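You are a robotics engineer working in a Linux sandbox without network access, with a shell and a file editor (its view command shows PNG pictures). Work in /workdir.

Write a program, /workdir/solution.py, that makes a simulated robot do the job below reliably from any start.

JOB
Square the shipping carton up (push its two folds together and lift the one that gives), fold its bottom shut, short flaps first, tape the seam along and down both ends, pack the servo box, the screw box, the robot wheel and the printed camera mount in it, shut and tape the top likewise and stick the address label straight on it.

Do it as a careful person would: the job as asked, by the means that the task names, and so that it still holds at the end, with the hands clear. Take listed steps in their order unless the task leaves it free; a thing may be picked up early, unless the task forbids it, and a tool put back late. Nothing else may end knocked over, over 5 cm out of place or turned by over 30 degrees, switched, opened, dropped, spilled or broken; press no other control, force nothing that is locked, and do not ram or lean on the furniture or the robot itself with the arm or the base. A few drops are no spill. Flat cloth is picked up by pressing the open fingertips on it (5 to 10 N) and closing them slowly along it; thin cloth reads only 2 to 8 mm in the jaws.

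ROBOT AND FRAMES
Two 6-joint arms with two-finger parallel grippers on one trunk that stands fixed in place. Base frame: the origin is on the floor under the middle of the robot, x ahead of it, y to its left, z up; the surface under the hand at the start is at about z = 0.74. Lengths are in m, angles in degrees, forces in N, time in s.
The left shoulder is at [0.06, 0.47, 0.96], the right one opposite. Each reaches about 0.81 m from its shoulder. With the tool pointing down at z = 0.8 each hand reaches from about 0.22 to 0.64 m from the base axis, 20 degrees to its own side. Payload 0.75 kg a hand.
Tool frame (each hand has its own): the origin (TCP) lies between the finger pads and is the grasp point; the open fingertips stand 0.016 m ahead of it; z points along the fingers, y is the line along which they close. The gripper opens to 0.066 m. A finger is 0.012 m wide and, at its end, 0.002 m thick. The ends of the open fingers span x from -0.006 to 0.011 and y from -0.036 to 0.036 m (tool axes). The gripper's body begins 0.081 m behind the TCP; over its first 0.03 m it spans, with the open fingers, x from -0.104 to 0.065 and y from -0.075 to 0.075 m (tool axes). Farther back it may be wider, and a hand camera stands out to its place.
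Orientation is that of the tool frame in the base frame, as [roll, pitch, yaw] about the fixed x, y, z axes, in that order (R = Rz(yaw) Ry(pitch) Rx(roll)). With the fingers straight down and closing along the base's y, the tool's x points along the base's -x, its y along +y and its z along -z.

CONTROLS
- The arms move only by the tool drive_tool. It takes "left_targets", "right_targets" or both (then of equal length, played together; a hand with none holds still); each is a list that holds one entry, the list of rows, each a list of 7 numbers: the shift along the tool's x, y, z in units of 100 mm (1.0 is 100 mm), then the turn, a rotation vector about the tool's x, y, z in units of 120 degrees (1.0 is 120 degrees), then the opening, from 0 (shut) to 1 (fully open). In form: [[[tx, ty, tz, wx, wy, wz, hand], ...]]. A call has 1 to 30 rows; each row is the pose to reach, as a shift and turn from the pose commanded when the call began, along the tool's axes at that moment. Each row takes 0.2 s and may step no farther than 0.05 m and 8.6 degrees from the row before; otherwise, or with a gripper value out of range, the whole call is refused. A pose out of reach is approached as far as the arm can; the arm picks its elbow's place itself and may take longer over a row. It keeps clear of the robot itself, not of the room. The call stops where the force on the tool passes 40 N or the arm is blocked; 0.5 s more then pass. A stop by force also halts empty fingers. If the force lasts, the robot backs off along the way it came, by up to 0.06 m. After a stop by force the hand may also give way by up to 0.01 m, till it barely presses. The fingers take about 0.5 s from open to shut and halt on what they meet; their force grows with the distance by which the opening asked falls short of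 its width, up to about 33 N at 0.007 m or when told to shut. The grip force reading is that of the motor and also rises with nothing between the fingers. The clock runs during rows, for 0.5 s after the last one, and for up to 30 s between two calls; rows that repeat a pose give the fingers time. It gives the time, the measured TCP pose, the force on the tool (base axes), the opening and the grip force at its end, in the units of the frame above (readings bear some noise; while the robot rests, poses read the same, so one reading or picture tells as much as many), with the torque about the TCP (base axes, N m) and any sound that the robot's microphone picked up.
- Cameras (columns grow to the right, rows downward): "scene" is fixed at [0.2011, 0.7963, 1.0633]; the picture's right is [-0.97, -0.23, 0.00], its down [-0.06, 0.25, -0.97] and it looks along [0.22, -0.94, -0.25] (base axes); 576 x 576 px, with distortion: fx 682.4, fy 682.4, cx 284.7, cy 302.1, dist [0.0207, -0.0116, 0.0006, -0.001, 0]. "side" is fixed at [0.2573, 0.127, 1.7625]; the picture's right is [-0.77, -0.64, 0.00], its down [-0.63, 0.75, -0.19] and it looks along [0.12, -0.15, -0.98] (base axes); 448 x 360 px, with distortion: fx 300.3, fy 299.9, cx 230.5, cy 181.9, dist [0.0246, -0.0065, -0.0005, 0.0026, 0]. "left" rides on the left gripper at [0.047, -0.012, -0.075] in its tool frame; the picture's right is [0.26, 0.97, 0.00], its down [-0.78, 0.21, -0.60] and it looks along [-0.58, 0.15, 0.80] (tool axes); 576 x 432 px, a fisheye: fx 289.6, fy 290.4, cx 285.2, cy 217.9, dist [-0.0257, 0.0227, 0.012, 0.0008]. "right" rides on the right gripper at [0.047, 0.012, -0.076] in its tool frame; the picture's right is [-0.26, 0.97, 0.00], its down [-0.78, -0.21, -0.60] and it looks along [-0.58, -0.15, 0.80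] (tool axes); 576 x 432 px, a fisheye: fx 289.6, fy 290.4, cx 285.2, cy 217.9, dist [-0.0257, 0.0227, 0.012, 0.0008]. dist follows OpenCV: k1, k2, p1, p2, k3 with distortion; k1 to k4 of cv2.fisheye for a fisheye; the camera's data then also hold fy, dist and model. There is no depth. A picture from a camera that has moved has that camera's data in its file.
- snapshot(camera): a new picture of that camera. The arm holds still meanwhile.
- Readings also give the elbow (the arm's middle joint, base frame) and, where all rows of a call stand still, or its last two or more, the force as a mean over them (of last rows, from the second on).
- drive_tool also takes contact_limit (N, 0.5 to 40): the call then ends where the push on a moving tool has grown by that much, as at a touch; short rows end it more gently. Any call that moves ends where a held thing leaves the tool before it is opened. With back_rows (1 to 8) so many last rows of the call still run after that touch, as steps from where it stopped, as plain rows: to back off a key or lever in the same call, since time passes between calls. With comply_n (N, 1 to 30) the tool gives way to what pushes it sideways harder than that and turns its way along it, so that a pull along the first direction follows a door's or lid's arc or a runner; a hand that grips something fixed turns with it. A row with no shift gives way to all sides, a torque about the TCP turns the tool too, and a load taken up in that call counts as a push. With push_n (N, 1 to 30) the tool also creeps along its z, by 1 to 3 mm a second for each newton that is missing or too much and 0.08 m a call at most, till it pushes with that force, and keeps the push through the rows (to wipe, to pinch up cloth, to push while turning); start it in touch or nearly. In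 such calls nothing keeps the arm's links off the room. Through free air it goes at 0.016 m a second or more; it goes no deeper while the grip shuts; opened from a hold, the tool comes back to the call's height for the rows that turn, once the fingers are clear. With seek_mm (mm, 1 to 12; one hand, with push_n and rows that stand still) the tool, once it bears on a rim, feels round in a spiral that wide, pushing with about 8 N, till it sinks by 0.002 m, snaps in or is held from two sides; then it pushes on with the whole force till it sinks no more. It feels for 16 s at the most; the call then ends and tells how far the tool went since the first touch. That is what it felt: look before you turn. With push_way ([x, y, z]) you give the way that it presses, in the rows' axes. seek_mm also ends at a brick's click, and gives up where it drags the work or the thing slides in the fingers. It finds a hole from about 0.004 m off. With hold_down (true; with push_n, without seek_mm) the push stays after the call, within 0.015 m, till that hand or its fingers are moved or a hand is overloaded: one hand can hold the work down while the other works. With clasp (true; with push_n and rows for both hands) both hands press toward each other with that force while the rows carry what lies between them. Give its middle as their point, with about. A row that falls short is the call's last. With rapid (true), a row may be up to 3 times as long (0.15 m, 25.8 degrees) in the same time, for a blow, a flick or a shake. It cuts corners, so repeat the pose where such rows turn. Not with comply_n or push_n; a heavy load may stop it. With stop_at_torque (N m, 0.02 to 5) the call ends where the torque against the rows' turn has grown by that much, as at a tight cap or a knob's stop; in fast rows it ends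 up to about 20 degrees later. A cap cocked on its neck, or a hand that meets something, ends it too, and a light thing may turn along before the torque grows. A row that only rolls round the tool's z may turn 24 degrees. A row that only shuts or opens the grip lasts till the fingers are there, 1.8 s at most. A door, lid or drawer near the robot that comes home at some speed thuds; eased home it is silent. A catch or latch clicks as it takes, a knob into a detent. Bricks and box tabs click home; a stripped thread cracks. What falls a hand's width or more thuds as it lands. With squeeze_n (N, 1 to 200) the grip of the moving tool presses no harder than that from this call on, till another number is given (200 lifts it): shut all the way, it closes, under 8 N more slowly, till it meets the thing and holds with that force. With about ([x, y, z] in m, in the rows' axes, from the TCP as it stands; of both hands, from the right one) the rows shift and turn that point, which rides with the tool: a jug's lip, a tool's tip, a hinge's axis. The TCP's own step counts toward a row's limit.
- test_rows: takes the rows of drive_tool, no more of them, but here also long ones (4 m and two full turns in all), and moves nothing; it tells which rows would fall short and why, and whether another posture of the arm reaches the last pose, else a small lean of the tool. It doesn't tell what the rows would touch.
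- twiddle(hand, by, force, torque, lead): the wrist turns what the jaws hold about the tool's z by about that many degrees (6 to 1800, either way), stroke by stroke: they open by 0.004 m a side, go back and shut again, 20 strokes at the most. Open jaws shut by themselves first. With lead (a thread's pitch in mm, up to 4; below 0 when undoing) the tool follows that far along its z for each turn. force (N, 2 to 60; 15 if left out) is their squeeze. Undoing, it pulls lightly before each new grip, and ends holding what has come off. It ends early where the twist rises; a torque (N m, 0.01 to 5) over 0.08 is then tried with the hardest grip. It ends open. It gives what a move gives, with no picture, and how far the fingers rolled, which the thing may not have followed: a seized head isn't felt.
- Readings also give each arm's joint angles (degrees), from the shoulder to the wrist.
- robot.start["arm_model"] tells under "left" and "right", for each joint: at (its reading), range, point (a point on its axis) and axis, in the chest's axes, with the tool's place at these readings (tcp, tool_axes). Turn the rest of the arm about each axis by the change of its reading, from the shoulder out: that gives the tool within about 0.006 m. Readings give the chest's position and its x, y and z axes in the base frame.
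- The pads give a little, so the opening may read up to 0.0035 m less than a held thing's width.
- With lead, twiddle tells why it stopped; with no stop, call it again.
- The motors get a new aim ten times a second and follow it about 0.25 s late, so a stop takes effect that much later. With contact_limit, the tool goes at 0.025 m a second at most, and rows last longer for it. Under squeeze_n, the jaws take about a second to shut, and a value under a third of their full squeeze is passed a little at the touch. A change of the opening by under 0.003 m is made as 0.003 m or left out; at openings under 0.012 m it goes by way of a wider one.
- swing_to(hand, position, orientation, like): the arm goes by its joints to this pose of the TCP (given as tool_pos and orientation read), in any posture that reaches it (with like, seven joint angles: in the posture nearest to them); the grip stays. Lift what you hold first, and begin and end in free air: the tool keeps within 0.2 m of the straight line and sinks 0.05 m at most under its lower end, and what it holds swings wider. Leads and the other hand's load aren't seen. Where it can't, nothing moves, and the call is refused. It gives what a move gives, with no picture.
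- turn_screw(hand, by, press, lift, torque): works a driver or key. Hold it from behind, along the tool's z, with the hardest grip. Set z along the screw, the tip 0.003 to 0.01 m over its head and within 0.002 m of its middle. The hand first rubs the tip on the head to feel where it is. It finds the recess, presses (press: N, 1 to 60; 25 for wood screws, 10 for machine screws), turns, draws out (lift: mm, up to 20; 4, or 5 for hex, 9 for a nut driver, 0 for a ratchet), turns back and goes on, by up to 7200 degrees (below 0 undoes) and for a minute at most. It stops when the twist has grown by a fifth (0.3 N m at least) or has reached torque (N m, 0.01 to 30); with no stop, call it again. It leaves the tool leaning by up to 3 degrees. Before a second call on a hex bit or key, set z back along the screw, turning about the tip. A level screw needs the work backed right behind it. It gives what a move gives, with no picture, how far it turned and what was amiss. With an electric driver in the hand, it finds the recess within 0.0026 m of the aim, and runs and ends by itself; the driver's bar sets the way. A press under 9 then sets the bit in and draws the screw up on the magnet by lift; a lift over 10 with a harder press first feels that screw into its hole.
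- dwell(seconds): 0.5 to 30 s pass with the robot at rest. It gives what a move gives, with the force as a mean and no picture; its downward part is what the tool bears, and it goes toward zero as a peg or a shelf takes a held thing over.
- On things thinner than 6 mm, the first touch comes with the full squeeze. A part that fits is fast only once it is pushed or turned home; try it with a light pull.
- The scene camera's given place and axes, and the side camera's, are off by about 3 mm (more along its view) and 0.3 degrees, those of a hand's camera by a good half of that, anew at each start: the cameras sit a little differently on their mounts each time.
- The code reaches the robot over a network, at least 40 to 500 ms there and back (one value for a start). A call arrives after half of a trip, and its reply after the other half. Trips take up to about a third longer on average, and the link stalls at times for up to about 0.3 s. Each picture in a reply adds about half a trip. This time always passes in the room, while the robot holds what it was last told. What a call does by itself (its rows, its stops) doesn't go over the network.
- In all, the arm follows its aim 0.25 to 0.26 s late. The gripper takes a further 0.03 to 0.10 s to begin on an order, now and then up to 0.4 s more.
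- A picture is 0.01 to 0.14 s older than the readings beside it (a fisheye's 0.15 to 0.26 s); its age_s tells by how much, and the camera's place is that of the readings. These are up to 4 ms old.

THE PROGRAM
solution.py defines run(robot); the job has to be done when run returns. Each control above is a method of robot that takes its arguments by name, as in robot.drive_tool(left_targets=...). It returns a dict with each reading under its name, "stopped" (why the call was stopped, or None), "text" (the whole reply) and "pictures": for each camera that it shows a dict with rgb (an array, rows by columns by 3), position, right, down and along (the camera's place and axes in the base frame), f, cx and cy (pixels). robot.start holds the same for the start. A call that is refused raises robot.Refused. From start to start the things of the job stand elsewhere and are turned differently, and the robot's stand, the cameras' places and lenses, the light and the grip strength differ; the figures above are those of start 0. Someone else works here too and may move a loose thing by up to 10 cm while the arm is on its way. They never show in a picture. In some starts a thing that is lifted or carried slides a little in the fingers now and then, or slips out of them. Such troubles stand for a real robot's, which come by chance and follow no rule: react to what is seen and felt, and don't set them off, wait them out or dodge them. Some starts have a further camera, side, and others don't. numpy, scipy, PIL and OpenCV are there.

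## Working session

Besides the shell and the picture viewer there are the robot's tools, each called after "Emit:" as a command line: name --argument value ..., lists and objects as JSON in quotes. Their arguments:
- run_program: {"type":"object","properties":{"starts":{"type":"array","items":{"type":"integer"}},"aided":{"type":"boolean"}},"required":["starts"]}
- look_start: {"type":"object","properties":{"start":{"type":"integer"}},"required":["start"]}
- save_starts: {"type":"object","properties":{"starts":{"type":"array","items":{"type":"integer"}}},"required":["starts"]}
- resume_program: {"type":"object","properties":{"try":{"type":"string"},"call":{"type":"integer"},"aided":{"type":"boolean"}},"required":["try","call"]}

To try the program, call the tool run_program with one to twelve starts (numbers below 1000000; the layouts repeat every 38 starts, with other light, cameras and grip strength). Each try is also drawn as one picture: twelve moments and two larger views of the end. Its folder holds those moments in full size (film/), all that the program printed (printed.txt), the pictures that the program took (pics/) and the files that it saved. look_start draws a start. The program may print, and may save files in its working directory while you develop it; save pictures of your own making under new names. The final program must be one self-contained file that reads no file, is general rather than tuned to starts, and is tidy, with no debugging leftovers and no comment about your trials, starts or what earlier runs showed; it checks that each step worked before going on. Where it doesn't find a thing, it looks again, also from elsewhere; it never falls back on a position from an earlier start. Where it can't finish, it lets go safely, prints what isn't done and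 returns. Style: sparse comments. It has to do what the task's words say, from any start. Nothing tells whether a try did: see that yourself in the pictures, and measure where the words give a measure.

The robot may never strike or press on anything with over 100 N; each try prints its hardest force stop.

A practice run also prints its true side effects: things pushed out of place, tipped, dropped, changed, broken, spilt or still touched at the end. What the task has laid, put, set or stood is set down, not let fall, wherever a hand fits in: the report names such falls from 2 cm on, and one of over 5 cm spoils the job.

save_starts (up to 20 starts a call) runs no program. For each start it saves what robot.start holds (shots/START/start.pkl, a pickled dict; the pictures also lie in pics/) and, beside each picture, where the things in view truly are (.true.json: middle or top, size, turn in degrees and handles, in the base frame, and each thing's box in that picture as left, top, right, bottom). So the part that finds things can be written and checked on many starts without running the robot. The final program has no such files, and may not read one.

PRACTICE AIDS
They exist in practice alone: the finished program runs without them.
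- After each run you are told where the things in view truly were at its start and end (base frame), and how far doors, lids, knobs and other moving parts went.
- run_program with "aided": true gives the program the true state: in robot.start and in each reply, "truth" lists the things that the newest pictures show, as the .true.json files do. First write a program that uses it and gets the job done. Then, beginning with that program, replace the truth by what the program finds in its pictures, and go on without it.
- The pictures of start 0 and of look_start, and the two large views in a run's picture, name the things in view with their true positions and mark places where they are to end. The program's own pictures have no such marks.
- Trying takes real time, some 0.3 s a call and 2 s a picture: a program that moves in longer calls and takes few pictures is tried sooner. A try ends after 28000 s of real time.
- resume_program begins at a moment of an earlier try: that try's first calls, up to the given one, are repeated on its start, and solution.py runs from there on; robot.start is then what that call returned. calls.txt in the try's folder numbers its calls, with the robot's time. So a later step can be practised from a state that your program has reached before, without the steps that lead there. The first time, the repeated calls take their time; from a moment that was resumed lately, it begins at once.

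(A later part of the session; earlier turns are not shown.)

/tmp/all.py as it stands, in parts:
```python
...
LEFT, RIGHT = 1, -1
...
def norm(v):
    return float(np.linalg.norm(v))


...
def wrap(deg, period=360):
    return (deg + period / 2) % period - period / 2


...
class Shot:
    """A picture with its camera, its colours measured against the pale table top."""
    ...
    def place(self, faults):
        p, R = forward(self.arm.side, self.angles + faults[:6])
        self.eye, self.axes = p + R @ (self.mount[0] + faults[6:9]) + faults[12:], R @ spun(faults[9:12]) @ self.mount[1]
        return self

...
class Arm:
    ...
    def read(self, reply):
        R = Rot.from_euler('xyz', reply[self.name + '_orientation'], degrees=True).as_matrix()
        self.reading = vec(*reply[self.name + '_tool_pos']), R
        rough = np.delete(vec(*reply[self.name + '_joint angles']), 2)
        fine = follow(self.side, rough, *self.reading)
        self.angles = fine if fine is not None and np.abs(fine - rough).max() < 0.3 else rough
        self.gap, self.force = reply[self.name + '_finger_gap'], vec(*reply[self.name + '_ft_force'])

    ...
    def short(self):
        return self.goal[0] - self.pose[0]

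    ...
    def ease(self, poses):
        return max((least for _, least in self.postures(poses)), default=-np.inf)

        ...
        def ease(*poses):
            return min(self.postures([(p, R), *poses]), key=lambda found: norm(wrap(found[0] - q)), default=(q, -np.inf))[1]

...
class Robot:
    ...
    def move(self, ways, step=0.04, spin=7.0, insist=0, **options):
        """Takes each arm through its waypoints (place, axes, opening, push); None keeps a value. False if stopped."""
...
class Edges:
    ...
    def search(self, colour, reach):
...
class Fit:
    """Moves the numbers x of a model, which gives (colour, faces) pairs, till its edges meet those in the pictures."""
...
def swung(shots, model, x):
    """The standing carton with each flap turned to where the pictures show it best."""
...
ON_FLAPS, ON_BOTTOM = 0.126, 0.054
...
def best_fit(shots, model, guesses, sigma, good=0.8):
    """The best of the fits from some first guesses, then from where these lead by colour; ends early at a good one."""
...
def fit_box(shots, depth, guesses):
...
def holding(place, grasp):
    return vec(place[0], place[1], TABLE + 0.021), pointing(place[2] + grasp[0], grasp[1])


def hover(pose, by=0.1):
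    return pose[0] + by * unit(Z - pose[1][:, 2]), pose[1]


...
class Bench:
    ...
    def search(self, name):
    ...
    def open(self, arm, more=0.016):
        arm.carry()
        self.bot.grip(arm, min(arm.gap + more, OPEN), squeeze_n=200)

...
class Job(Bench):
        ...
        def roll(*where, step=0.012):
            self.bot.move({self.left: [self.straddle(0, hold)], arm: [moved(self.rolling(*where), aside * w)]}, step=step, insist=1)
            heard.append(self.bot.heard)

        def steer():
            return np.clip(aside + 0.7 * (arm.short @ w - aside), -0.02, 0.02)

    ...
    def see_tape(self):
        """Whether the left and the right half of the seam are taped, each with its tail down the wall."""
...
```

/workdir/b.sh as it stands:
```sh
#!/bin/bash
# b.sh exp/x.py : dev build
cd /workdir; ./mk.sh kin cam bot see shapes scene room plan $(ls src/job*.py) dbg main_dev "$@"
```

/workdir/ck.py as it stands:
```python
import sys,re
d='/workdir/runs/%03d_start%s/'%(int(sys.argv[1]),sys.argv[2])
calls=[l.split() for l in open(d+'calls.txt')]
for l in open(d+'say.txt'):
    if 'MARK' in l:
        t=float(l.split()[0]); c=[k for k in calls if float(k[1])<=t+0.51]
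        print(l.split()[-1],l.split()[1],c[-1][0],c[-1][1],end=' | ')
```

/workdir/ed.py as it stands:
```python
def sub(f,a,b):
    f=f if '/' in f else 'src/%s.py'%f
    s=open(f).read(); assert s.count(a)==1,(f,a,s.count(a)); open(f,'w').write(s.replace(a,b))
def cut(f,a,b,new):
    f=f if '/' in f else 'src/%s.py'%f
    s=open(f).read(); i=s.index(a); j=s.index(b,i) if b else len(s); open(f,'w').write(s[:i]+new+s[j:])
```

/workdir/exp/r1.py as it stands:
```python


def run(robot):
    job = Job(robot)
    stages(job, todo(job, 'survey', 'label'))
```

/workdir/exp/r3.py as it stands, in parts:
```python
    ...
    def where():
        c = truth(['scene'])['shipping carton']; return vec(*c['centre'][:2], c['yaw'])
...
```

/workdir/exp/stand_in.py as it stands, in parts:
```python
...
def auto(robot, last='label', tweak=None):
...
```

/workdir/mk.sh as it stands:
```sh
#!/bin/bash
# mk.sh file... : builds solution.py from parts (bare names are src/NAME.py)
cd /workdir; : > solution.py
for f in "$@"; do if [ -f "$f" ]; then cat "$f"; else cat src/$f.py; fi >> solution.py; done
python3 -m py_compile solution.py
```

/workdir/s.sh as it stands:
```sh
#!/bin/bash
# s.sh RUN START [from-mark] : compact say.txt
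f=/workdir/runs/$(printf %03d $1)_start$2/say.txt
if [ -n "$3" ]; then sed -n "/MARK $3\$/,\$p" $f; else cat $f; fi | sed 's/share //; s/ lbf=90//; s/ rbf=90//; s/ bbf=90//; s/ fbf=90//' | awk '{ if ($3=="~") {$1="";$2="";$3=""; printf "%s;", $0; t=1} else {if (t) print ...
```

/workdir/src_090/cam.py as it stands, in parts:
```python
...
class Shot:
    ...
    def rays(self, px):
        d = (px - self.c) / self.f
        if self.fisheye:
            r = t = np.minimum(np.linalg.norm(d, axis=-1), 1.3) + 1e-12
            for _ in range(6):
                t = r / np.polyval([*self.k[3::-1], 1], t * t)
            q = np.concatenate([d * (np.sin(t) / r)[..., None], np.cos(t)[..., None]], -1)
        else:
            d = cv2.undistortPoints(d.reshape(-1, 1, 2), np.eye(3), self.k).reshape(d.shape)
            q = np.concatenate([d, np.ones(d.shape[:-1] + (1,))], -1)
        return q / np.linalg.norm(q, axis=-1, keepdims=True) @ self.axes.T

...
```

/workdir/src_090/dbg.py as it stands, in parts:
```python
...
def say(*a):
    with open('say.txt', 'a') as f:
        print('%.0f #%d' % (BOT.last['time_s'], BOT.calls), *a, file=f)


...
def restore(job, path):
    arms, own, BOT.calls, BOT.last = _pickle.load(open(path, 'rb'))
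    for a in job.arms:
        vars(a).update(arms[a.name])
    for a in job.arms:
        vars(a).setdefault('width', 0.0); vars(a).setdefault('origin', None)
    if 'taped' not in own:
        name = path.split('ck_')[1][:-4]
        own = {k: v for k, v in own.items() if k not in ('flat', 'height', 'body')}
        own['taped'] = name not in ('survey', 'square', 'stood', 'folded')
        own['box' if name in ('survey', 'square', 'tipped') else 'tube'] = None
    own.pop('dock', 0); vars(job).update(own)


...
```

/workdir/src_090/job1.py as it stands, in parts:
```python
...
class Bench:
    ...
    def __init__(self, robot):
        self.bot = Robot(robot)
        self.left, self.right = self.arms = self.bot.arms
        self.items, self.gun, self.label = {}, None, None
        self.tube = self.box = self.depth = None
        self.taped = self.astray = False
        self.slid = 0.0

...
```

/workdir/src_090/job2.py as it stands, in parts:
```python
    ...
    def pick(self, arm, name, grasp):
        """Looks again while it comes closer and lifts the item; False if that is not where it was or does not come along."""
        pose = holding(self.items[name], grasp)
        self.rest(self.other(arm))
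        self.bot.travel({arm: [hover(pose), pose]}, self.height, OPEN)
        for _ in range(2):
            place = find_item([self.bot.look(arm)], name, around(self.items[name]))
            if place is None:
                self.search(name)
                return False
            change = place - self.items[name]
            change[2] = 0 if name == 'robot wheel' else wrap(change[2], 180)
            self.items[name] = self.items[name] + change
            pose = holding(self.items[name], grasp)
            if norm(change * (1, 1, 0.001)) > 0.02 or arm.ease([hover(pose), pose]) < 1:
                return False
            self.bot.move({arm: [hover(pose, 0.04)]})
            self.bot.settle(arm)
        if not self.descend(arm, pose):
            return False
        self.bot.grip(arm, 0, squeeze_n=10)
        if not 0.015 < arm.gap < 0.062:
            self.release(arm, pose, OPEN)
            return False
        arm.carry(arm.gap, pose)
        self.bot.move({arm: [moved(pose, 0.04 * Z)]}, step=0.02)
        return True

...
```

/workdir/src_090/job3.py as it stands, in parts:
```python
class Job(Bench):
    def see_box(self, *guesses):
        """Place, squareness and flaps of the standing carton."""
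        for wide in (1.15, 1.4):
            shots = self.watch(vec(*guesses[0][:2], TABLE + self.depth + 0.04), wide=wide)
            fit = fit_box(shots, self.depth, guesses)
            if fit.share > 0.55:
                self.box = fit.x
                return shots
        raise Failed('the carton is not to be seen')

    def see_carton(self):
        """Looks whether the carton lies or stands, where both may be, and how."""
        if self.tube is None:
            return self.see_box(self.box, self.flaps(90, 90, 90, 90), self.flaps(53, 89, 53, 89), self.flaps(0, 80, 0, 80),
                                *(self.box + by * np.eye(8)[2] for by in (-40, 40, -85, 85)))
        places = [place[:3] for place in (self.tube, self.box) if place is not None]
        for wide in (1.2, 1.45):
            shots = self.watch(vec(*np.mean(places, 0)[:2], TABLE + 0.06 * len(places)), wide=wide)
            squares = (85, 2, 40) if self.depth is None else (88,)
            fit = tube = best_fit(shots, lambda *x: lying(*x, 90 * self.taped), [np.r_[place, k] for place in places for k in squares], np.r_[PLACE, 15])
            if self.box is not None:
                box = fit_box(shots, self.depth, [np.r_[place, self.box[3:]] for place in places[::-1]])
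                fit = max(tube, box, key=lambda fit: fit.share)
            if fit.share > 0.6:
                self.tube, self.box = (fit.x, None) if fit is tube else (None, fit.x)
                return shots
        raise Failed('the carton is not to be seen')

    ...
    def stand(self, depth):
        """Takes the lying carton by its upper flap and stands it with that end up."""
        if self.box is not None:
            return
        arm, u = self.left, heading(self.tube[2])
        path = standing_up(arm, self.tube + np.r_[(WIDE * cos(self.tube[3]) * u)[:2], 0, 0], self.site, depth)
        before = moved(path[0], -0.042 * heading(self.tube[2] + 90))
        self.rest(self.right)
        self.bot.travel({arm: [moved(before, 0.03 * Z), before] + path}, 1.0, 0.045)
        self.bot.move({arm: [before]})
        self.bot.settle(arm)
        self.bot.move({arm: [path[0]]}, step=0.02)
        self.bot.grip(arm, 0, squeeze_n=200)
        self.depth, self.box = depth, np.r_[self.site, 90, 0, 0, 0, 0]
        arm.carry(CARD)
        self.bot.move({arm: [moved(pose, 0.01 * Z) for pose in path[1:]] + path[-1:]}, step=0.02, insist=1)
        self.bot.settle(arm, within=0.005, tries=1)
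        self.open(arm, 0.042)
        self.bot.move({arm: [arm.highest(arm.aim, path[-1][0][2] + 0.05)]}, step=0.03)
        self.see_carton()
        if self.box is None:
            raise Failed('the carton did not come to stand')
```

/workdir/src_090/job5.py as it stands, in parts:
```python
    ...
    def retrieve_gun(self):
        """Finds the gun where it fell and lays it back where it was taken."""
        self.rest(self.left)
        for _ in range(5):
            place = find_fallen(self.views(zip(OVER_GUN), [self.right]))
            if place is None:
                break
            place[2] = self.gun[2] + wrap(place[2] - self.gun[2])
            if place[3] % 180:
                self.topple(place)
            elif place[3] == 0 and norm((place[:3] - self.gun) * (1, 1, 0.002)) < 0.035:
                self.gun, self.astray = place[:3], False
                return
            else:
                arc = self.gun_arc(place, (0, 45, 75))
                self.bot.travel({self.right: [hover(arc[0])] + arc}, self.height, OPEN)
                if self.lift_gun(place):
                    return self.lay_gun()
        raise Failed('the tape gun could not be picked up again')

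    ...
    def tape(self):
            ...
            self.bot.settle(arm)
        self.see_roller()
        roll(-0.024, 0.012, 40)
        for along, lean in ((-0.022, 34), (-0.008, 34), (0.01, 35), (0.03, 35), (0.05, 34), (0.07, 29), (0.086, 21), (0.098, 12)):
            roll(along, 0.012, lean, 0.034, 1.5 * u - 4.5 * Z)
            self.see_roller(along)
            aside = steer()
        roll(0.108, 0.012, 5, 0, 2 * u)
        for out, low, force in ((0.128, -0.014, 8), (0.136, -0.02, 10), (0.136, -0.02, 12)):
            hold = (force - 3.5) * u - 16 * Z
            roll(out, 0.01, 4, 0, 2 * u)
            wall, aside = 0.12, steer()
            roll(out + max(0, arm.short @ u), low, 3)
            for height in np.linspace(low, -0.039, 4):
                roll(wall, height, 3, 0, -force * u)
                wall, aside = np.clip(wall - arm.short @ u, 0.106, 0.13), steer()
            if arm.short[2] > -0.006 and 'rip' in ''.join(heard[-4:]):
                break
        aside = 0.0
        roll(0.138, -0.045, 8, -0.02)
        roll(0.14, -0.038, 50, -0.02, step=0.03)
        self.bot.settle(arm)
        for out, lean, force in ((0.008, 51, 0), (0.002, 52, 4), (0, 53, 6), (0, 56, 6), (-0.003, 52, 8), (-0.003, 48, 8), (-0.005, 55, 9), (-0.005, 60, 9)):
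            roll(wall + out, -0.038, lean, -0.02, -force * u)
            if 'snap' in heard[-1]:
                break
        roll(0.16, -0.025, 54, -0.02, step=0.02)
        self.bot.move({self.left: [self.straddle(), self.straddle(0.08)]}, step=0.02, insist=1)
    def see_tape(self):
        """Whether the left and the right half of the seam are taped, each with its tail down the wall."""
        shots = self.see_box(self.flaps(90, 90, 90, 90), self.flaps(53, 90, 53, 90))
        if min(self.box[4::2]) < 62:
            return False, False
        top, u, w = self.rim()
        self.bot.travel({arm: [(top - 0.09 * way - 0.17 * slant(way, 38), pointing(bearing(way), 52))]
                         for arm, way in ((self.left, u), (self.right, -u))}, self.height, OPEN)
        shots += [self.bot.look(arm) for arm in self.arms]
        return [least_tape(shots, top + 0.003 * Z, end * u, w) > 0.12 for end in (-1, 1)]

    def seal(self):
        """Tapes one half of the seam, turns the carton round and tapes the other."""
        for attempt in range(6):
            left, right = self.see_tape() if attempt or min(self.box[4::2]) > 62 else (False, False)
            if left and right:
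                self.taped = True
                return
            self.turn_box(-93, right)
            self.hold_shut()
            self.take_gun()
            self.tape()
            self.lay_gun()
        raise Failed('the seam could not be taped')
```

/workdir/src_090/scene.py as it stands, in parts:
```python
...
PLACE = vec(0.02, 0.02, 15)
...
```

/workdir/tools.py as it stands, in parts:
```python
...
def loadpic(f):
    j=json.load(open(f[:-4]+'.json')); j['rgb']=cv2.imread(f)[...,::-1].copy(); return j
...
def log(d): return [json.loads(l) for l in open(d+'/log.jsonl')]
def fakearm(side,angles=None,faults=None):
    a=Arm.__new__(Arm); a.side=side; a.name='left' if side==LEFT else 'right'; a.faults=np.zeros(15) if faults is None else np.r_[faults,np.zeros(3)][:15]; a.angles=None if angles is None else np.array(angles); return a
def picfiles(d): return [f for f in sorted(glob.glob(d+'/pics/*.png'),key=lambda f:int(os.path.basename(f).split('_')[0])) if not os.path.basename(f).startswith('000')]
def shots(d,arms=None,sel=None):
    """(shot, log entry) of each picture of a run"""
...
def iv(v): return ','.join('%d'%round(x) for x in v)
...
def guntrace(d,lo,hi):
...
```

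View /workdir/v/a.png

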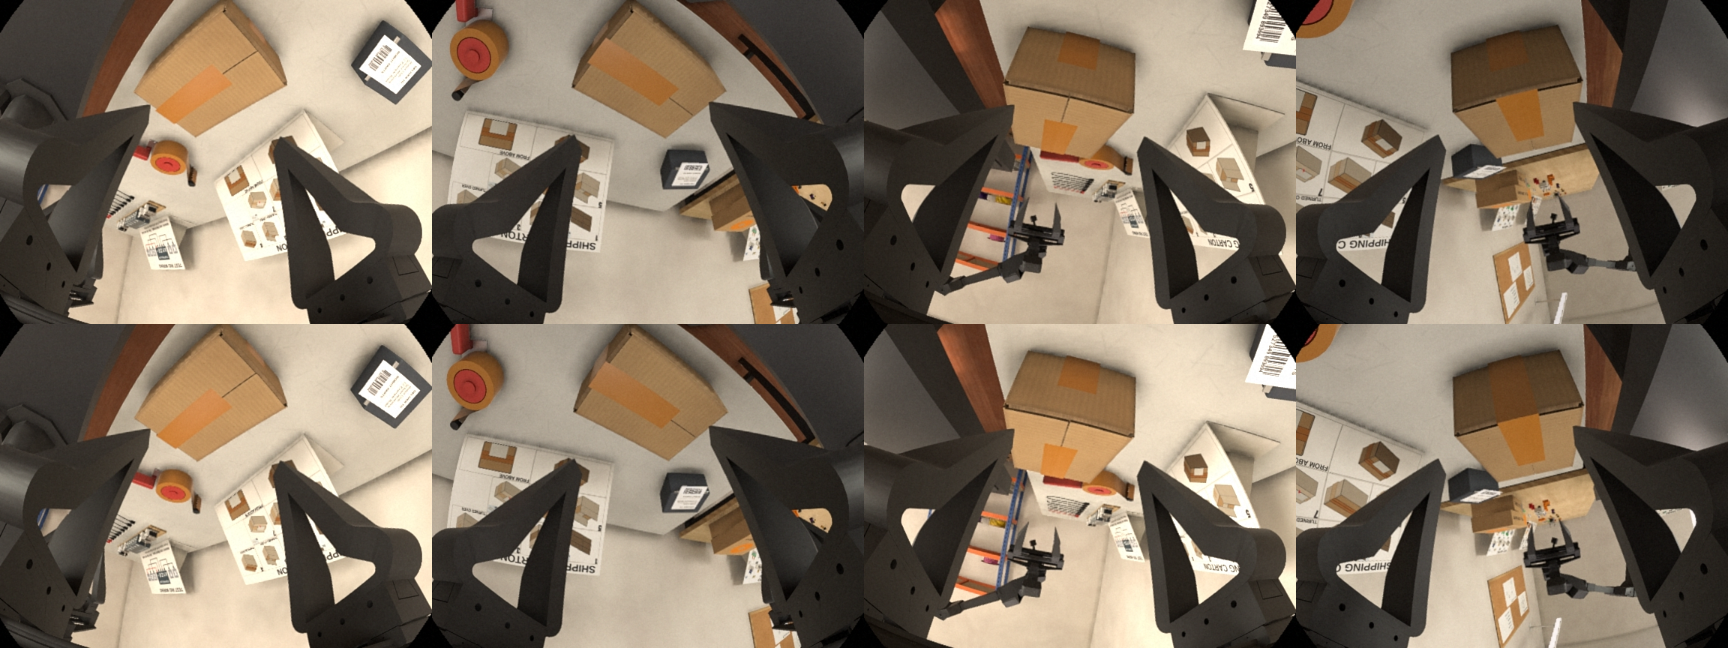

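```bash
cd /workdir && python3 - <<'E'
from tools import *
import io,contextlib
d='runs/090_start159'
L=[l.split() for l in open(d+'/say.txt')]; J={j['n']:j for j in log(d)}
ends=[int(w[1][1:]) for w in L if len(w)>2 and w[2]=='tape']
print(ends)
for e,back in ((ends[2],31),(ends[-1],31)):
    f=io.StringIO()
    with contextlib.redirect_stdout(f): guntrace(d,e-back,e-2)
    for r in [r.split() for r in f.getvalue().split('\n') if r]:
        if int(r[4].split(',')[0])>80: print(r[0],r[2].split(',')[1],r[4],r[6],'s'+r[8],'F'+iv(J[int(r[0])]['right']['force'][1:]),r[10][4:8],r[11:] and r[11] or '',end=' | ')
    print('\n')
E
./s.sh 90 159 folded2 | grep "fit" | head -5 | cut -c1-110
```

```text
[329, 440, 906, 991, 1062, 1131, 1202, 1272, 1352, 1417, 1481, 1548, 1615, 1682, 1757, 1835, 1944]
881 -8 91,1,10 22 s1,-3,-3 F0,4 -133 rip | 883 -7 101,2,11 13 s0,-3,-4 F6,4 -133  | 885 -38 115,0,4 7 s-2,-2,1 F5,-1 -133  | 886 -37 134,-3,2 6 s-2,-1,2 F5,-1 -133  | 887 -38 134,-5,-21 5 s-2,-1,2 F4,1 -133  | 888 -44 123,-5,-25 6 s2,-2,1 F-8,-11 -133  | 889 -48 123,-1,-38 7 s2,-1,1 F-2,0 -133  | 890 -51 122,-1,-49 8 s1,-3,1 F-2,2 -133  | 891 -55 123,2,-62 9 s1,-3,2 F0,0 -133  | 892 -53 148,1,-14 10 s-3,-2,2 F2,-10 -133  | 893 -55 147,1,-44 10 s-1,-1,1 F5,1 -133  | 894 -56 123,-4,-43 9 s6,-1,2 F-6,-11 -133  | 895 -59 123,-2,-53 10 s2,-1,1 F-7,-1 -133 snap, | 896 -60 122,0,-59 10 s0,-1,0 F-5,1 -133 snap, | 897 -59 122,1,-66 10 s0,-3,1 F-4,2 -133 rip | 898 -60 149,1,-55 11 s-1,-1,3 F2,-10 -133  | 899 -57 155,2,-39 52 s-2,0,2 F0,-7 -133  | 900 -58 151,4,-34 52 s0,-1,-2 F0,-7 -133  | 901 -58 153,0,-38 52 s0,1,1 F-2,-2 -133  | 902 -56 128,-1,-37 52 s1,1,2 F-3,-5 -133  | 903 -58 125,-2,-39 55 s1,2,3 F-1,-8 -134  | 904 -56 124,-1,-40 55 s-1,2,4 F-4,-8 -134 snap | 

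1927 -8 92,3,11 22 s1,-4,-3 F1,5 -138 rip | 1929 -9 103,4,10 14 s1,-4,-4 F4,6 -138  | 1931 -36 116,1,7 7 s-2,-3,1 F4,-1 -138  | 1932 -37 137,1,3 6 s-2,-2,2 F6,-1 -138  | 1933 -37 136,2,-20 5 s-2,-2,1 F3,0 -138  | 1934 -41 123,-2,-22 5 s4,-3,1 F-9,-11 -138  | 1935 -47 123,4,-37 7 s2,-3,0 F-6,-2 -138  | 1936 -56 123,3,-54 10 s3,-3,1 F-4,0 -138 rip | 1937 -58 122,5,-66 10 s2,-3,1 F-4,0 -138 snap, | 1938 -60 151,5,-53 11 s-1,-1,1 F2,-10 -138  | 1939 -56 155,7,-38 52 s-2,-1,4 F-1,-8 -139  | 1940 -56 150,7,-32 52 s0,-1,-1 F0,-10 -139  | 1941 -55 126,6,-32 52 s0,0,-1 F-2,-4 -139  | 1942 -57 124,3,-35 54 s0,2,1 F-4,-7 -139 snap | 

1509 #915 fit 357,-149,-99,91,90,89,95,91 0.93 (283,-134,792 82) btf=90 ftf=90 ltf=90 lw=90 rtf=90
1532 #929 fit 355,-142,-98,91,92,98,40,102 0.90 (281,-130,792 83) btf=90 ftf=90 ltf=90 lw=90 rtf=90
1626 #1000 fit 356,-145,-98,91,90,88,96,95 0.89 (282,-131,792 83) btf=90 ftf=90 ltf=90 lw=90 rtf=90
1721 #1071 fit 356,-144,-98,90,93,89,89,103 0.93 (282,-132,792 83) btf=90 ftf=90 ltf=90 lw=90 rtf=90
1814 #1140 fit 357,-148,-98,91,90,89,96,93 0.89 (283,-134,792 83) btf=90 ftf=90 ltf=90 lw=90 rtf=90
```

```bash
cd /workdir && python3 - <<'E'
from ed import *
cut('job5',"        for out, low, force in ((0.128","        aside = 0.0\n",'''        force = 8.5 if self.depth == ON_FLAPS else 11
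        for out, low, play in ((0.128, -0.014, 0), (0.136, -0.016, -0.02), (0.136, -0.022, -0.02)):
            hold = 6 * u - 16 * Z
            roll(out, 0.01, 4, play, 2 * u)
            wall, aside = 0.12, steer()
            roll(out + max(0, arm.short @ u), low, 3, play)
            for height in np.linspace(low, -0.039, 5):
                roll(wall, height, 3, play, -force * u)
                wall, aside = np.clip(wall - arm.short @ u, 0.106, 0.13), steer()
                force = np.clip(force + 0.7 * (5.5 - arm.force @ u) * (height < low), 7, 16)
            if arm.short[2] > -0.006 and 'rip' in ''.join(heard[-5:]):
                break
''')
E
sed -n '/^def fit_box/,/^def /p' src/scene.py; sed -n '/^def best_fit/,/^def /p' src/*.py | head -12;  grep -n "^[0-9]* #\(9[0-9][0-9]\|10[0-8][0-9]\) " runs/090_start159/say.txt | grep -v "~" | cut -c1-90 | head -14
```

```text
def fit_box(shots, depth, guesses):
    model, sigma = functools.partial(standing, depth), np.r_[PLACE, 5, [20] * 4]
    fit = best_fit(shots, model, guesses, sigma)
    other = swung(shots, model, fit.x)
    wrong = np.abs(other - fit.x) > 25
    if wrong[4::2].any() or wrong.any() and max(fit.x[4::2]) < 30:
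        return Fit(shots, lambda x: [model(*x)], np.where(wrong, other, fit.x), sigma, (9, 6, 4, 3))
    return fit


def find_item(shots, name, area=BENCH):
def best_fit(*a, **k):
    f = _best_fit(*a, **k)
    say('fit', iv(f.x * np.r_[1000, 1000, np.ones(len(f.x) - 2)]), 'share %.2f' % f.share, *state())
    return f


_move = Robot.move
def _moved(self, ways, *a, **k):
def best_fit(shots, model, guesses, sigma, good=0.8):
    """The best of the fits from some first guesses, then from where these lead by colour; ends early at a good one."""
    best = None
    for k, guess in enumerate(list(guesses) * 2):
152:1493 #906 tape (283,-134,792 82) bbf=90 btf=90 fbf=90 ftf=90 ltf=90 rtf=90
153:1506 #912 lay_gun (283,-134,792 82) bbf=90 btf=90 fbf=90 ftf=90 ltf=90 rtf=90
154:1509 #915 fit 357,-149,-99,91,90,89,95,91 share 0.93 (283,-134,792 82) btf=90 fbf=90 f
155:1532 #929 fit 355,-142,-98,91,92,98,40,102 share 0.90 (281,-130,792 83) btf=90 fbf=90 
156:1539 #932 hold_shut (282,-130,792 83) bbf=90 btf=90 fbf=90 ftf=90 lbf=90 ltf=90 rtf=90
157:1559 #945 take_gun (282,-130,792 83) bbf=90 btf=90 fbf=90 ftf=90 ltf=90 rtf=90
168:1611 #991 tape (282,-131,792 83) bbf=90 btf=90 fbf=90 ftf=90 ltf=90 rtf=90
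169:1623 #997 lay_gun (282,-131,792 83) bbf=90 btf=90 fbf=90 ftf=90 ltf=90 rtf=90
170:1626 #1000 fit 356,-145,-98,91,90,88,96,95 share 0.89 (282,-131,792 83) btf=90 fbf=90 
171:1633 #1003 hold_shut (282,-131,792 83) bbf=90 btf=90 fbf=90 ftf=90 lbf=90 ltf=90 rtf=9
172:1654 #1016 take_gun (282,-132,792 83) bbf=90 btf=90 fbf=90 ftf=90 ltf=90 rtf=90
184:1705 #1062 tape (282,-132,792 83) bbf=90 btf=90 fbf=90 ftf=90 ltf=90 rtf=90
185:1717 #1068 lay_gun (282,-132,792 83) bbf=90 btf=90 fbf=90 ftf=90 ltf=90 rtf=90
186:1721 #1071 fit 356,-144,-98,90,93,89,89,103 share 0.93 (282,-132,792 83) btf=90 fbf=90
```

```bash
cd /workdir && sed -n '/^def swung/,/^def fit_box/p' src/scene.py; cat > t46.py <<'E'
from tools import *
import sys,re
for d in sorted(glob.glob(sys.argv[1])):
    S=shots(d); marks=[]; stage='survey'
    for l in open(d+'/say.txt'):
        w=l.split()
        if len(w)>3 and w[2]=='MARK' and not w[3].startswith('failed'): stage=w[3]
        if len(w)>3 and w[2]=='fit' and w[3].count(',')==7 and float(w[5])>0.55:
            n=int(w[1][1:]); x=np.array(w[3].split(','),float)/np.r_[1000,1000,np.ones(6)]
            sh=[s for s,j in S if n-2<j['n']<=n and s.arm is not None and 'scene' not in s.file]
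            if len(sh)!=2: continue
            depth=ON_FLAPS if stage in('square','stood','folded','sealed') else ON_BOTTOM
            model,sigma=functools.partial(standing,depth),np.r_[PLACE,5,[20]*4]
            other=swung(sh,model,x); wrong=np.abs(other-x)>25
            if wrong[4::2].any() or wrong.any() and max(x[4::2])<30:
                f=Fit(sh,lambda x:[model(*x)],np.where(wrong,other,x),sigma,(9,6,4,3))
                T=dict(re.findall(r'(\w+)=(-?\d+)',l)); k='b' if depth==ON_FLAPS else 't'
                print(d[-3:],stage[:7],iv(x[4:]),w[5],'->',iv(f.x[4:]),'%.2f'%f.share,'true',*[T.get(a+k+'f','?') for a in 'brfl'],flush=True)
E
(python3 t46.py 'runs/090_start1[56]*' > v/o1.txt & python3 t46.py 'runs/090_start17*' > v/o2.txt; python3 t46.py 'runs/088_start1[123]*' > v/o3.txt; wait); cat v/o[123].txt | wc -l; cat v/o[123].txt | awk '{k=($2~/folded|sealed|label/); if(k){c++; if(c%3==0)print} else print}' | head -50
```

```text
Still running in the background as job /tmp/bash_jobs.1000/00b62cf2b754 (pid 20697).bash: 20703 Killed                     python3 t46.py 'runs/090_start17*' > v/o2.txt
```

```bash
cd /workdir && kill -- -$(cat /tmp/bash_jobs.1000/00b62cf2b754/pid); sed -n '/^def swung/,/^def fit_box/p' src/scene.py; sed -n '25,34p' tools.py; cat v/o[123].txt | head -40
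```

```text
def shots(d,arms=None,sel=None):
    """(shot, log entry) of each picture of a run"""
    L=[j for j in log(d) if j['pic']]; F=picfiles(d); F=F[len(F)-len(L):]; out=[]; white={}
    for k,(f,j) in enumerate(zip(F,L)):
        if sel is not None and k not in sel and k-len(L) not in sel: continue
        n=j['pic'][0]; a=None
        if n in ('left','right'):
            a=arms[n] if arms else fakearm(LEFT if n=='left' else RIGHT,faults=j[n]['faults']); a.angles=np.array(j[n]['angles'])
        s=Shot(loadpic(f),j.get('white',{}).get(n) and np.array(j['white'][n]),a); s.file=f; out.append((s,j))
    return out
158 folded2 100,113,125,107 0.86 -> 100,122,100,110 0.87 true 90 90 90 90
158 sealed2 86,109,96,96 0.89 -> -5,113,98,97 0.86 true 90 90 90 90
114 sealed2 87,88,88,89 0.85 -> -5,80,89,86 0.74 true 90 90 90 90
```

```bash
cd /workdir && grep -n "def swung" -A16 src/s*.py | cut -d- -f3- | cut -c1-170; python3 - <<'E'
s=open('t46.py').read()
s=s.replace("S=shots(d); marks=[]","LL=[j for j in log(d) if j['pic']]; FF=picfiles(d); FF=FF[len(FF)-len(LL):]; marks=[]")
s=s.replace("sh=[s for s,j in S if n-2<j['n']<=n and s.arm is not None and 'scene' not in s.file]",
"sh=[Shot(loadpic(f),np.array(j['white'][j['pic'][0]]),fakearm(LEFT if j['pic'][0]=='left' else RIGHT,j[j['pic'][0]]['angles'],j[j['pic'][0]]['faults'])) for f,j in zip(FF,LL) if n-2<j['n']<=n and 'scene' not in f]")
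s=s.replace("for d in sorted(glob.glob(sys.argv[1])):","for d in sorted(glob.glob(sys.argv[1])):\n    print('#',d,flush=True)\n    if 0: pass")
open('t46.py','w').write(s)
E
(timeout 520 python3 t46.py 'runs/090_start1[56]*' > v/o1.txt & timeout 520 python3 t46.py 'runs/0[89][80]_start1[137]*' > v/o2.txt; wait); cat v/o[12].txt | grep -c "#"; cat v/o[12].txt | grep -v "#" | head -50
```

```text
src/see.py:137:def swung(shots, model, x):
    """The standing carton with each flap turned to where the pictures show it best."""
    faces = model(*x[:4], *[-45] * 4)[1]
    near = np.concatenate([faces[:, 0] + a * faces[:, 1] + b * faces[:, 2] for a in (0, 0.5, 1) for b in (0, 1.3)])
    x, sketches = np.array(x, float), [Sketch(shot, near) for shot in shots]
    for i in (4, 6, 5, 7) * 2:
        angles = np.arange(-60, 93, 3) if i % 2 == 0 else np.arange(-51, 103, 3)
        options = [model(*x[:i], angle, *x[i + 1:])[1][i] for angle in angles]
        x[i] = angles[(sum(sketch.scores(model(*x)[1], i, options) for sketch in sketches) - np.abs(angles - x[i]) / 20).argmax()]
    return x


def overlay(shots, model, x, steps):
    """Moves the first numbers of a model, in ever smaller steps, to where it covers most of its colour and least else."""
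    def cover(x):
        corners = np.einsum('kj,ijl->ikl', rim, model(x)[1])
        total = 0
20
158 folded2 100,113,125,107 0.86 -> 100,122,100,110 0.87 true 90 90 90 90
158 sealed2 86,109,96,96 0.89 -> -5,113,98,97 0.86 true 90 90 90 90
159 folded 62,85,68,94 0.85 -> 90,82,68,94 0.76 true 90 90 90 90
159 folded2 90,89,95,91 0.93 -> 91,91,35,96 0.89 true 90 90 90 90
159 folded2 92,98,40,102 0.90 -> 93,109,93,100 0.91 true 90 90 90 90
159 folded2 90,88,96,95 0.89 -> -11,89,38,103 0.92 true 90 90 90 90
159 folded2 93,89,89,103 0.93 -> 99,85,39,104 0.90 true 90 90 90 90
159 folded2 90,89,96,93 0.89 -> 90,97,38,97 0.88 true 90 90 90 90
159 folded2 90,89,96,92 0.90 -> 90,88,39,99 0.89 true 90 90 90 90
159 folded2 89,83,92,99 0.89 -> 90,81,38,104 0.90 true 90 90 90 90
159 folded2 86,87,96,93 0.82 -> 92,80,39,97 0.89 true 90 90 90 90
159 folded2 90,89,96,97 0.92 -> 89,90,39,103 0.91 true 90 90 90 90
159 folded2 89,104,97,93 0.92 -> 89,109,40,99 0.88 true 90 90 90 90
159 folded2 89,88,87,91 0.92 -> 90,82,41,97 0.86 true 90 90 90 90
159 folded2 92,101,95,98 0.89 -> 93,107,42,106 0.85 true 90 90 90 90
159 folded2 90,89,86,94 0.90 -> 89,92,39,100 0.86 true 90 90 90 90
159 sealed2 88,89,89,90 0.90 -> -6,83,89,90 0.85 true 90 90 90 90
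161 folded 54,91,66,94 0.75 -> 88,92,66,94 0.69 true 90 92 90 90
161 sealed 47,81,102,84 0.59 -> 90,83,107,58 0.48 true 90 91 ? 90
161 folded2 95,89,94,97 0.81 -> -9,86,95,102 0.80 true 90 92 90 90
161 sealed2 89,90,88,89 0.90 -> -6,86,87,90 0.85 true 90 91 90 90
163 folded 49,87,65,97 0.81 -> 91,87,65,104 0.73 true 90 90 90 92
163 sealed2 88,98,89,89 0.82 -> -7,100,90,89 0.83 true 90 90 90 90
164 sealed2 88,109,91,90 0.87 -> -9,105,92,93 0.81 true 90 90 90 90
165 folded 44,91,63,94 0.77 -> 89,96,68,97 0.72 true 90 92 90 94
165 sealed2 89,93,90,91 0.86 -> -11,98,41,100 0.83 true 90 90 90 90
166 tipped 36,0,-1,2 0.86 -> 1,-1,1,3 0.78 true ? ? ? ?
166 sealed2 87,88,88,97 0.91 -> -8,84,88,98 0.78 true 90 97 90 92
169 folded 46,91,66,95 0.76 -> 86,90,67,95 0.71 true 90 94 90 92
169 sealed2 87,95,89,90 0.93 -> -11,99,89,90 0.86 true 90 90 90 91
t11 folded 46,93,49,96 0.78 -> 88,99,87,110 0.74 true 90 90 90 90
t11 folded 83,96,51,96 0.73 -> 88,102,87,107 0.72 true 90 90 90 90
t13 folded 92,102,89,109 0.74 -> 40,101,89,107 0.71 true 90 90 90 92
t13 packed -38,97,-47,104 0.61 -> -39,95,-11,105 0.50 true -33 86 -36 88
114 sealed2 87,88,88,89 0.85 -> -5,80,89,86 0.74 true 90 90 90 90
118 sealed2 90,93,88,92 0.76 -> -5,91,88,92 0.76 true 90 90 90 90
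132 sealed2 86,89,86,95 0.93 -> -10,84,86,97 0.90 true 90 90 90 90
135 folded2 92,113,116,114 0.89 -> 93,118,89,87 0.94 true 90 90 90 93
135 sealed2 82,86,87,113 0.85 -> -6,85,87,80 0.87 true 90 90 90 93
178 sealed2 84,99,87,90 0.82 -> -12,102,87,88 0.79 true 90 95 90 93
```

```bash
cd /workdir && grep -n "share" src/see.py | head; python3 - <<'E'
from ed import *
sub('scene',"""def fit_box(shots, depth, guesses):
    model, sigma = functools.partial(standing, depth), np.r_[PLACE, 5, [20] * 4]
""","""def fit_box(shots, depth, guesses, shut):
    model, sigma = functools.partial(standing, depth), np.r_[PLACE, 5, [20] * 4]
    if shut:
        fit = best_fit(shots, lambda *x: model(*x, *[90] * 4), [guess[:4] for guess in guesses], sigma[:4])
        fit.x = np.r_[fit.x, [90] * 4]
        return fit
""")
sub('job3',"fit_box(shots, self.depth, guesses)","fit_box(shots, self.depth, guesses, self.shut)")
sub('job3',"for place in places[::-1]])","for place in places[::-1]], self.shut)")
sub('job3',"self.depth, self.box = depth, np.r_[self.site, 90, 0, 0, 0, 0]","self.depth, self.box, self.shut = depth, np.r_[self.site, 90, 0, 0, 0, 0], False")
sub('job1',"self.taped = self.astray = False","self.taped = self.shut = self.astray = False")
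sub('job5',"""        if min(self.box[4::2]) < 62:
            return False, False
""","")
sub('job5',"""        for attempt in range(6):
            left, right = self.see_tape() if attempt or min(self.box[4::2]) > 62 else (False, False)
""","""        for _ in range(6):
            left, right = self.see_tape()
            self.shut = left or right
""")
sub('dbg',"    own.pop('dock', 0);","    own.setdefault('shut', False); own.pop('dock', 0);")
E
./b.sh exp/stand_in.py exp/r1.py; for s in 161 178 166 171; do echo == $s; ./s.sh 90 $s | grep "FAILED\|SHORT\|nudge" | sed 's/line 23.*//' | cut -c1-170; done; W=120 ./s.sh 90 178 screw | grep -v "spread\|fit" | head -16
```

```text
108:        self.count, self.share = int(met.sum()), (met & shown).sum() / (shown.sum() + 5)
== 161
877 #590 FAILED Failed('something slipped out of the left hand') 
1224 #794 FAILED Failed('something slipped out of the right hand') 
1627 #1047 FAILED Failed('the long flaps do not stay folded')
== 178
1090 #696 FAILED Failed('something slipped out of the right hand') 
1314 #821 FAILED Failed('the robot wheel is out of reach')
1464 #919 FAILED Failed('something slipped out of the right hand') 
== 166
1311 #897 SHORT left hand out of reach, approached as far as the arm can: row 2 (row 2: the arm would meet the robot's body; short by 0.01 m and 0.0 degrees)
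1330 #912 SHORT left hand out of reach, approached as far as the arm can: row 1 (row 1: the arm would meet the robot's body; short by 0.016 m and 1.0 degrees)
== 171
1254 #791 MARK screw
1282 #805 pick l robot True (60, 90) 406,256,0 414,254,789
1290 #809 shift l robot True (60, 90) 370,30,0 377,27,751
1307 #819 pick r robot False (180, 90) 392,-76,0 377,27,751
1314 #821 FAILED Failed('the robot wheel is out of reach')
1314 #821 MARK failed_wheel
1381 #866 pick r robot True (90, 90) 372,28,45 378,28,798
1392 #874 lower robot wheel True -1,0,-2 387,-165,-90,90,-32,0,-35,2 (316,-169,792 89) ftf=-30 lw=88
1405 #882 MARK wheel
1428 #896 pick l camer True (90, 90) 370,156,1 379,152,798
1437 #902 shift l camer True (90, 90) 370,29,0 380,24,757
1464 #919 STOP stopped in row 2 (right hand): the held thing left the tool; the commanded pose is now the
1464 #919 FAILED Failed('something slipped out of the right hand') line 2337, in _moved line 410, in move line 438, in p
1464 #919 MARK failed_packed
1465 #920 STOP stopped in row 1 (right hand): the held thing left the tool; the commanded pose is now the
1545 #972 pick l camer True (270, 90) 387,39,157 395,32,798
```

```bash
cd /workdir && python3 - <<'E'
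from ed import *
cut('job2',"            if place is None:\n                self.search(name)","            self.bot.move({arm: [hover(pose, 0.04)]})",'''            if place is None or norm((place - self.items[name])[:2]) > 0.02:
                self.search(name)
                return False
            turned = 0 if name == 'robot wheel' else wrap(place[2] - self.items[name][2], 180)
            self.items[name] = np.r_[place[:2], self.items[name][2] + turned]
            pose = holding(self.items[name], grasp)
            if abs(turned) > 18 or arm.ease([hover(pose), pose]) < 1:
                return False
''')
E
for s in 161 166; do echo == $s; W=140 ./s.sh 90 $s packed | sed -n '1,/MARK folded2/p' | grep "fit\|FAIL\|STOP\|SHORT\|crease" | sed 's/ lw=[0-9]*//; s/stopped in row/r/; s/ (right hand): the held.*//' | cut -c1-110; done
```

```text
== 161
1438 #931 fit 360,-131,-87,87,-44,0,-39,65 0.78 (280,-130,792 93) btf=-36 ftf=-42 rtf=64
1468 #950 fit 360,-145,-86,89,-43,67,-33,66 0.86 (282,-146,792 94) btf=-36 ftf=-42 ltf=64 rtf=64
1482 #956 STOP r 8
1489 #959 crease (280,-148,792 95) btf=-36 ftf=-42 ltf=90 rtf=64
1500 #965 STOP r 8
1507 #968 crease (281,-148,792 95) btf=-36 ftf=-42 ltf=90 rtf=86
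1514 #975 fit 358,-145,-86,89,-44,93,-37,88 0.88 (281,-148,792 95) btf=-36 ftf=-42 ltf=90 rtf=86
1526 #980 STOP r 8
1533 #983 crease (283,-147,792 95) btf=-36 ftf=-42 ltf=90 rtf=92
1540 #990 fit 360,-144,-86,88,-43,93,-35,93 0.89 (283,-147,792 95) btf=-36 ftf=-42 ltf=90 rtf=92
1574 #1012 fit 317,-153,-82,88,40,93,-37,94 0.79 (241,-161,792 98) btf=-32 ftf=24 ltf=90 rtf=92
1596 #1026 fit 350,-141,-90,89,23,93,-32,93 0.91 (272,-137,792 90) btf=-32 ftf=24 ltf=90 rtf=92
1627 #1047 fit 338,-147,-96,88,24,93,53,94 0.92 (261,-136,792 84) btf=52 ftf=24 ltf=90 rtf=92
1627 #1047 FAILED Failed('the long flaps do not stay folded')
1643 #1058 fit 337,-147,-96,89,24,89,53,97 0.92 (261,-136,792 84) btf=52 ftf=24 ltf=90 rtf=92
1674 #1077 fit 333,-146,-98,88,53,89,54,98 0.86 (257,-132,792 82) btf=52 ftf=52 ltf=90 rtf=92
== 166
1122 #792 fit 347,-131,-93,88,-31,1,-34,65 0.84 (268,-124,792 87) btf=-38 ftf=-31 rtf=63
1148 #812 fit 343,-141,-94,89,-30,64,-39,65 0.92 (267,-134,792 87) btf=-38 ftf=-31 ltf=64 rtf=63
1166 #819 crease (265,-133,792 87) btf=-38 ftf=-31 ltf=84 rtf=63
1180 #826 crease (268,-133,792 87) btf=-38 ftf=-31 ltf=84 rtf=87
1183 #829 fit 344,-139,-94,90,-31,83,-38,86 0.81 (268,-133,792 87) btf=-38 ftf=-31 ltf=84 rtf=87
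1201 #836 crease (266,-136,792 88) btf=-38 ftf=-31 ltf=84 rtf=87
1214 #842 crease (268,-135,792 87) btf=-38 ftf=-31 ltf=84 rtf=92
1217 #845 fit 344,-141,-94,91,-31,81,-37,87 0.80 (268,-135,792 87) btf=-38 ftf=-31 ltf=84 rtf=92
1235 #852 crease (267,-139,792 87) btf=-38 ftf=-31 ltf=84 rtf=92
1249 #858 crease (270,-138,792 87) btf=-38 ftf=-31 ltf=84 rtf=97
1252 #861 fit 346,-145,-95,91,-31,82,-37,87 0.79 (270,-138,792 87) btf=-38 ftf=-31 ltf=84 rtf=97
1270 #868 crease (268,-139,792 87) btf=-38 ftf=-31 ltf=92 rtf=97
1274 #871 fit 345,-146,-94,89,-31,93,-36,98 0.81 (268,-139,792 87) btf=-38 ftf=-31 ltf=92 rtf=97
1303 #892 fit 342,-145,-93,88,47,97,-27,102 0.75 (264,-139,792 87) btf=-30 ftf=52 ltf=92 rtf=97
1311 #897 SHORT left hand out of reach, approached as far as the arm can: row 2 (row 2: the arm would meet the
1330 #912 SHORT left hand out of reach, approached as far as the arm can: row 1 (row 1: the arm would meet the
1337 #918 fit 341,-153,-97,88,53,97,53,99 0.85 (266,-142,792 83) btf=52 ftf=52 ltf=92 rtf=97
```

```bash
cd /workdir; cat > exp/r2.py <<'E'


def run(robot):
    global TRIES
    TRIES = 1
    auto(robot, 'label')
E
./b.sh exp/stand_in.py exp/r2.py; python3 ck.py 90 159
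```

```text
survey #16 15 24.3 | square #136 136 229.5 | stood #149 149 252.5 | folded #260 260 446.2 | sealed #452 450 723.4 | tipped #481 480 774.2 | upright #492 492 796.5 | servo #593 592 975.4 | screw #647 647 1071.4 | wheel #696 696 1159.3 | packed #749 748 1246.5 | folded2 #843 841 1413.3 | failed_sealed2 #1278 1278 2000.7 | sealed2 #1956 1954 2939.3 | labelled #1998 1996 3036.4 | label #1998 1996 3036.4 | 
```

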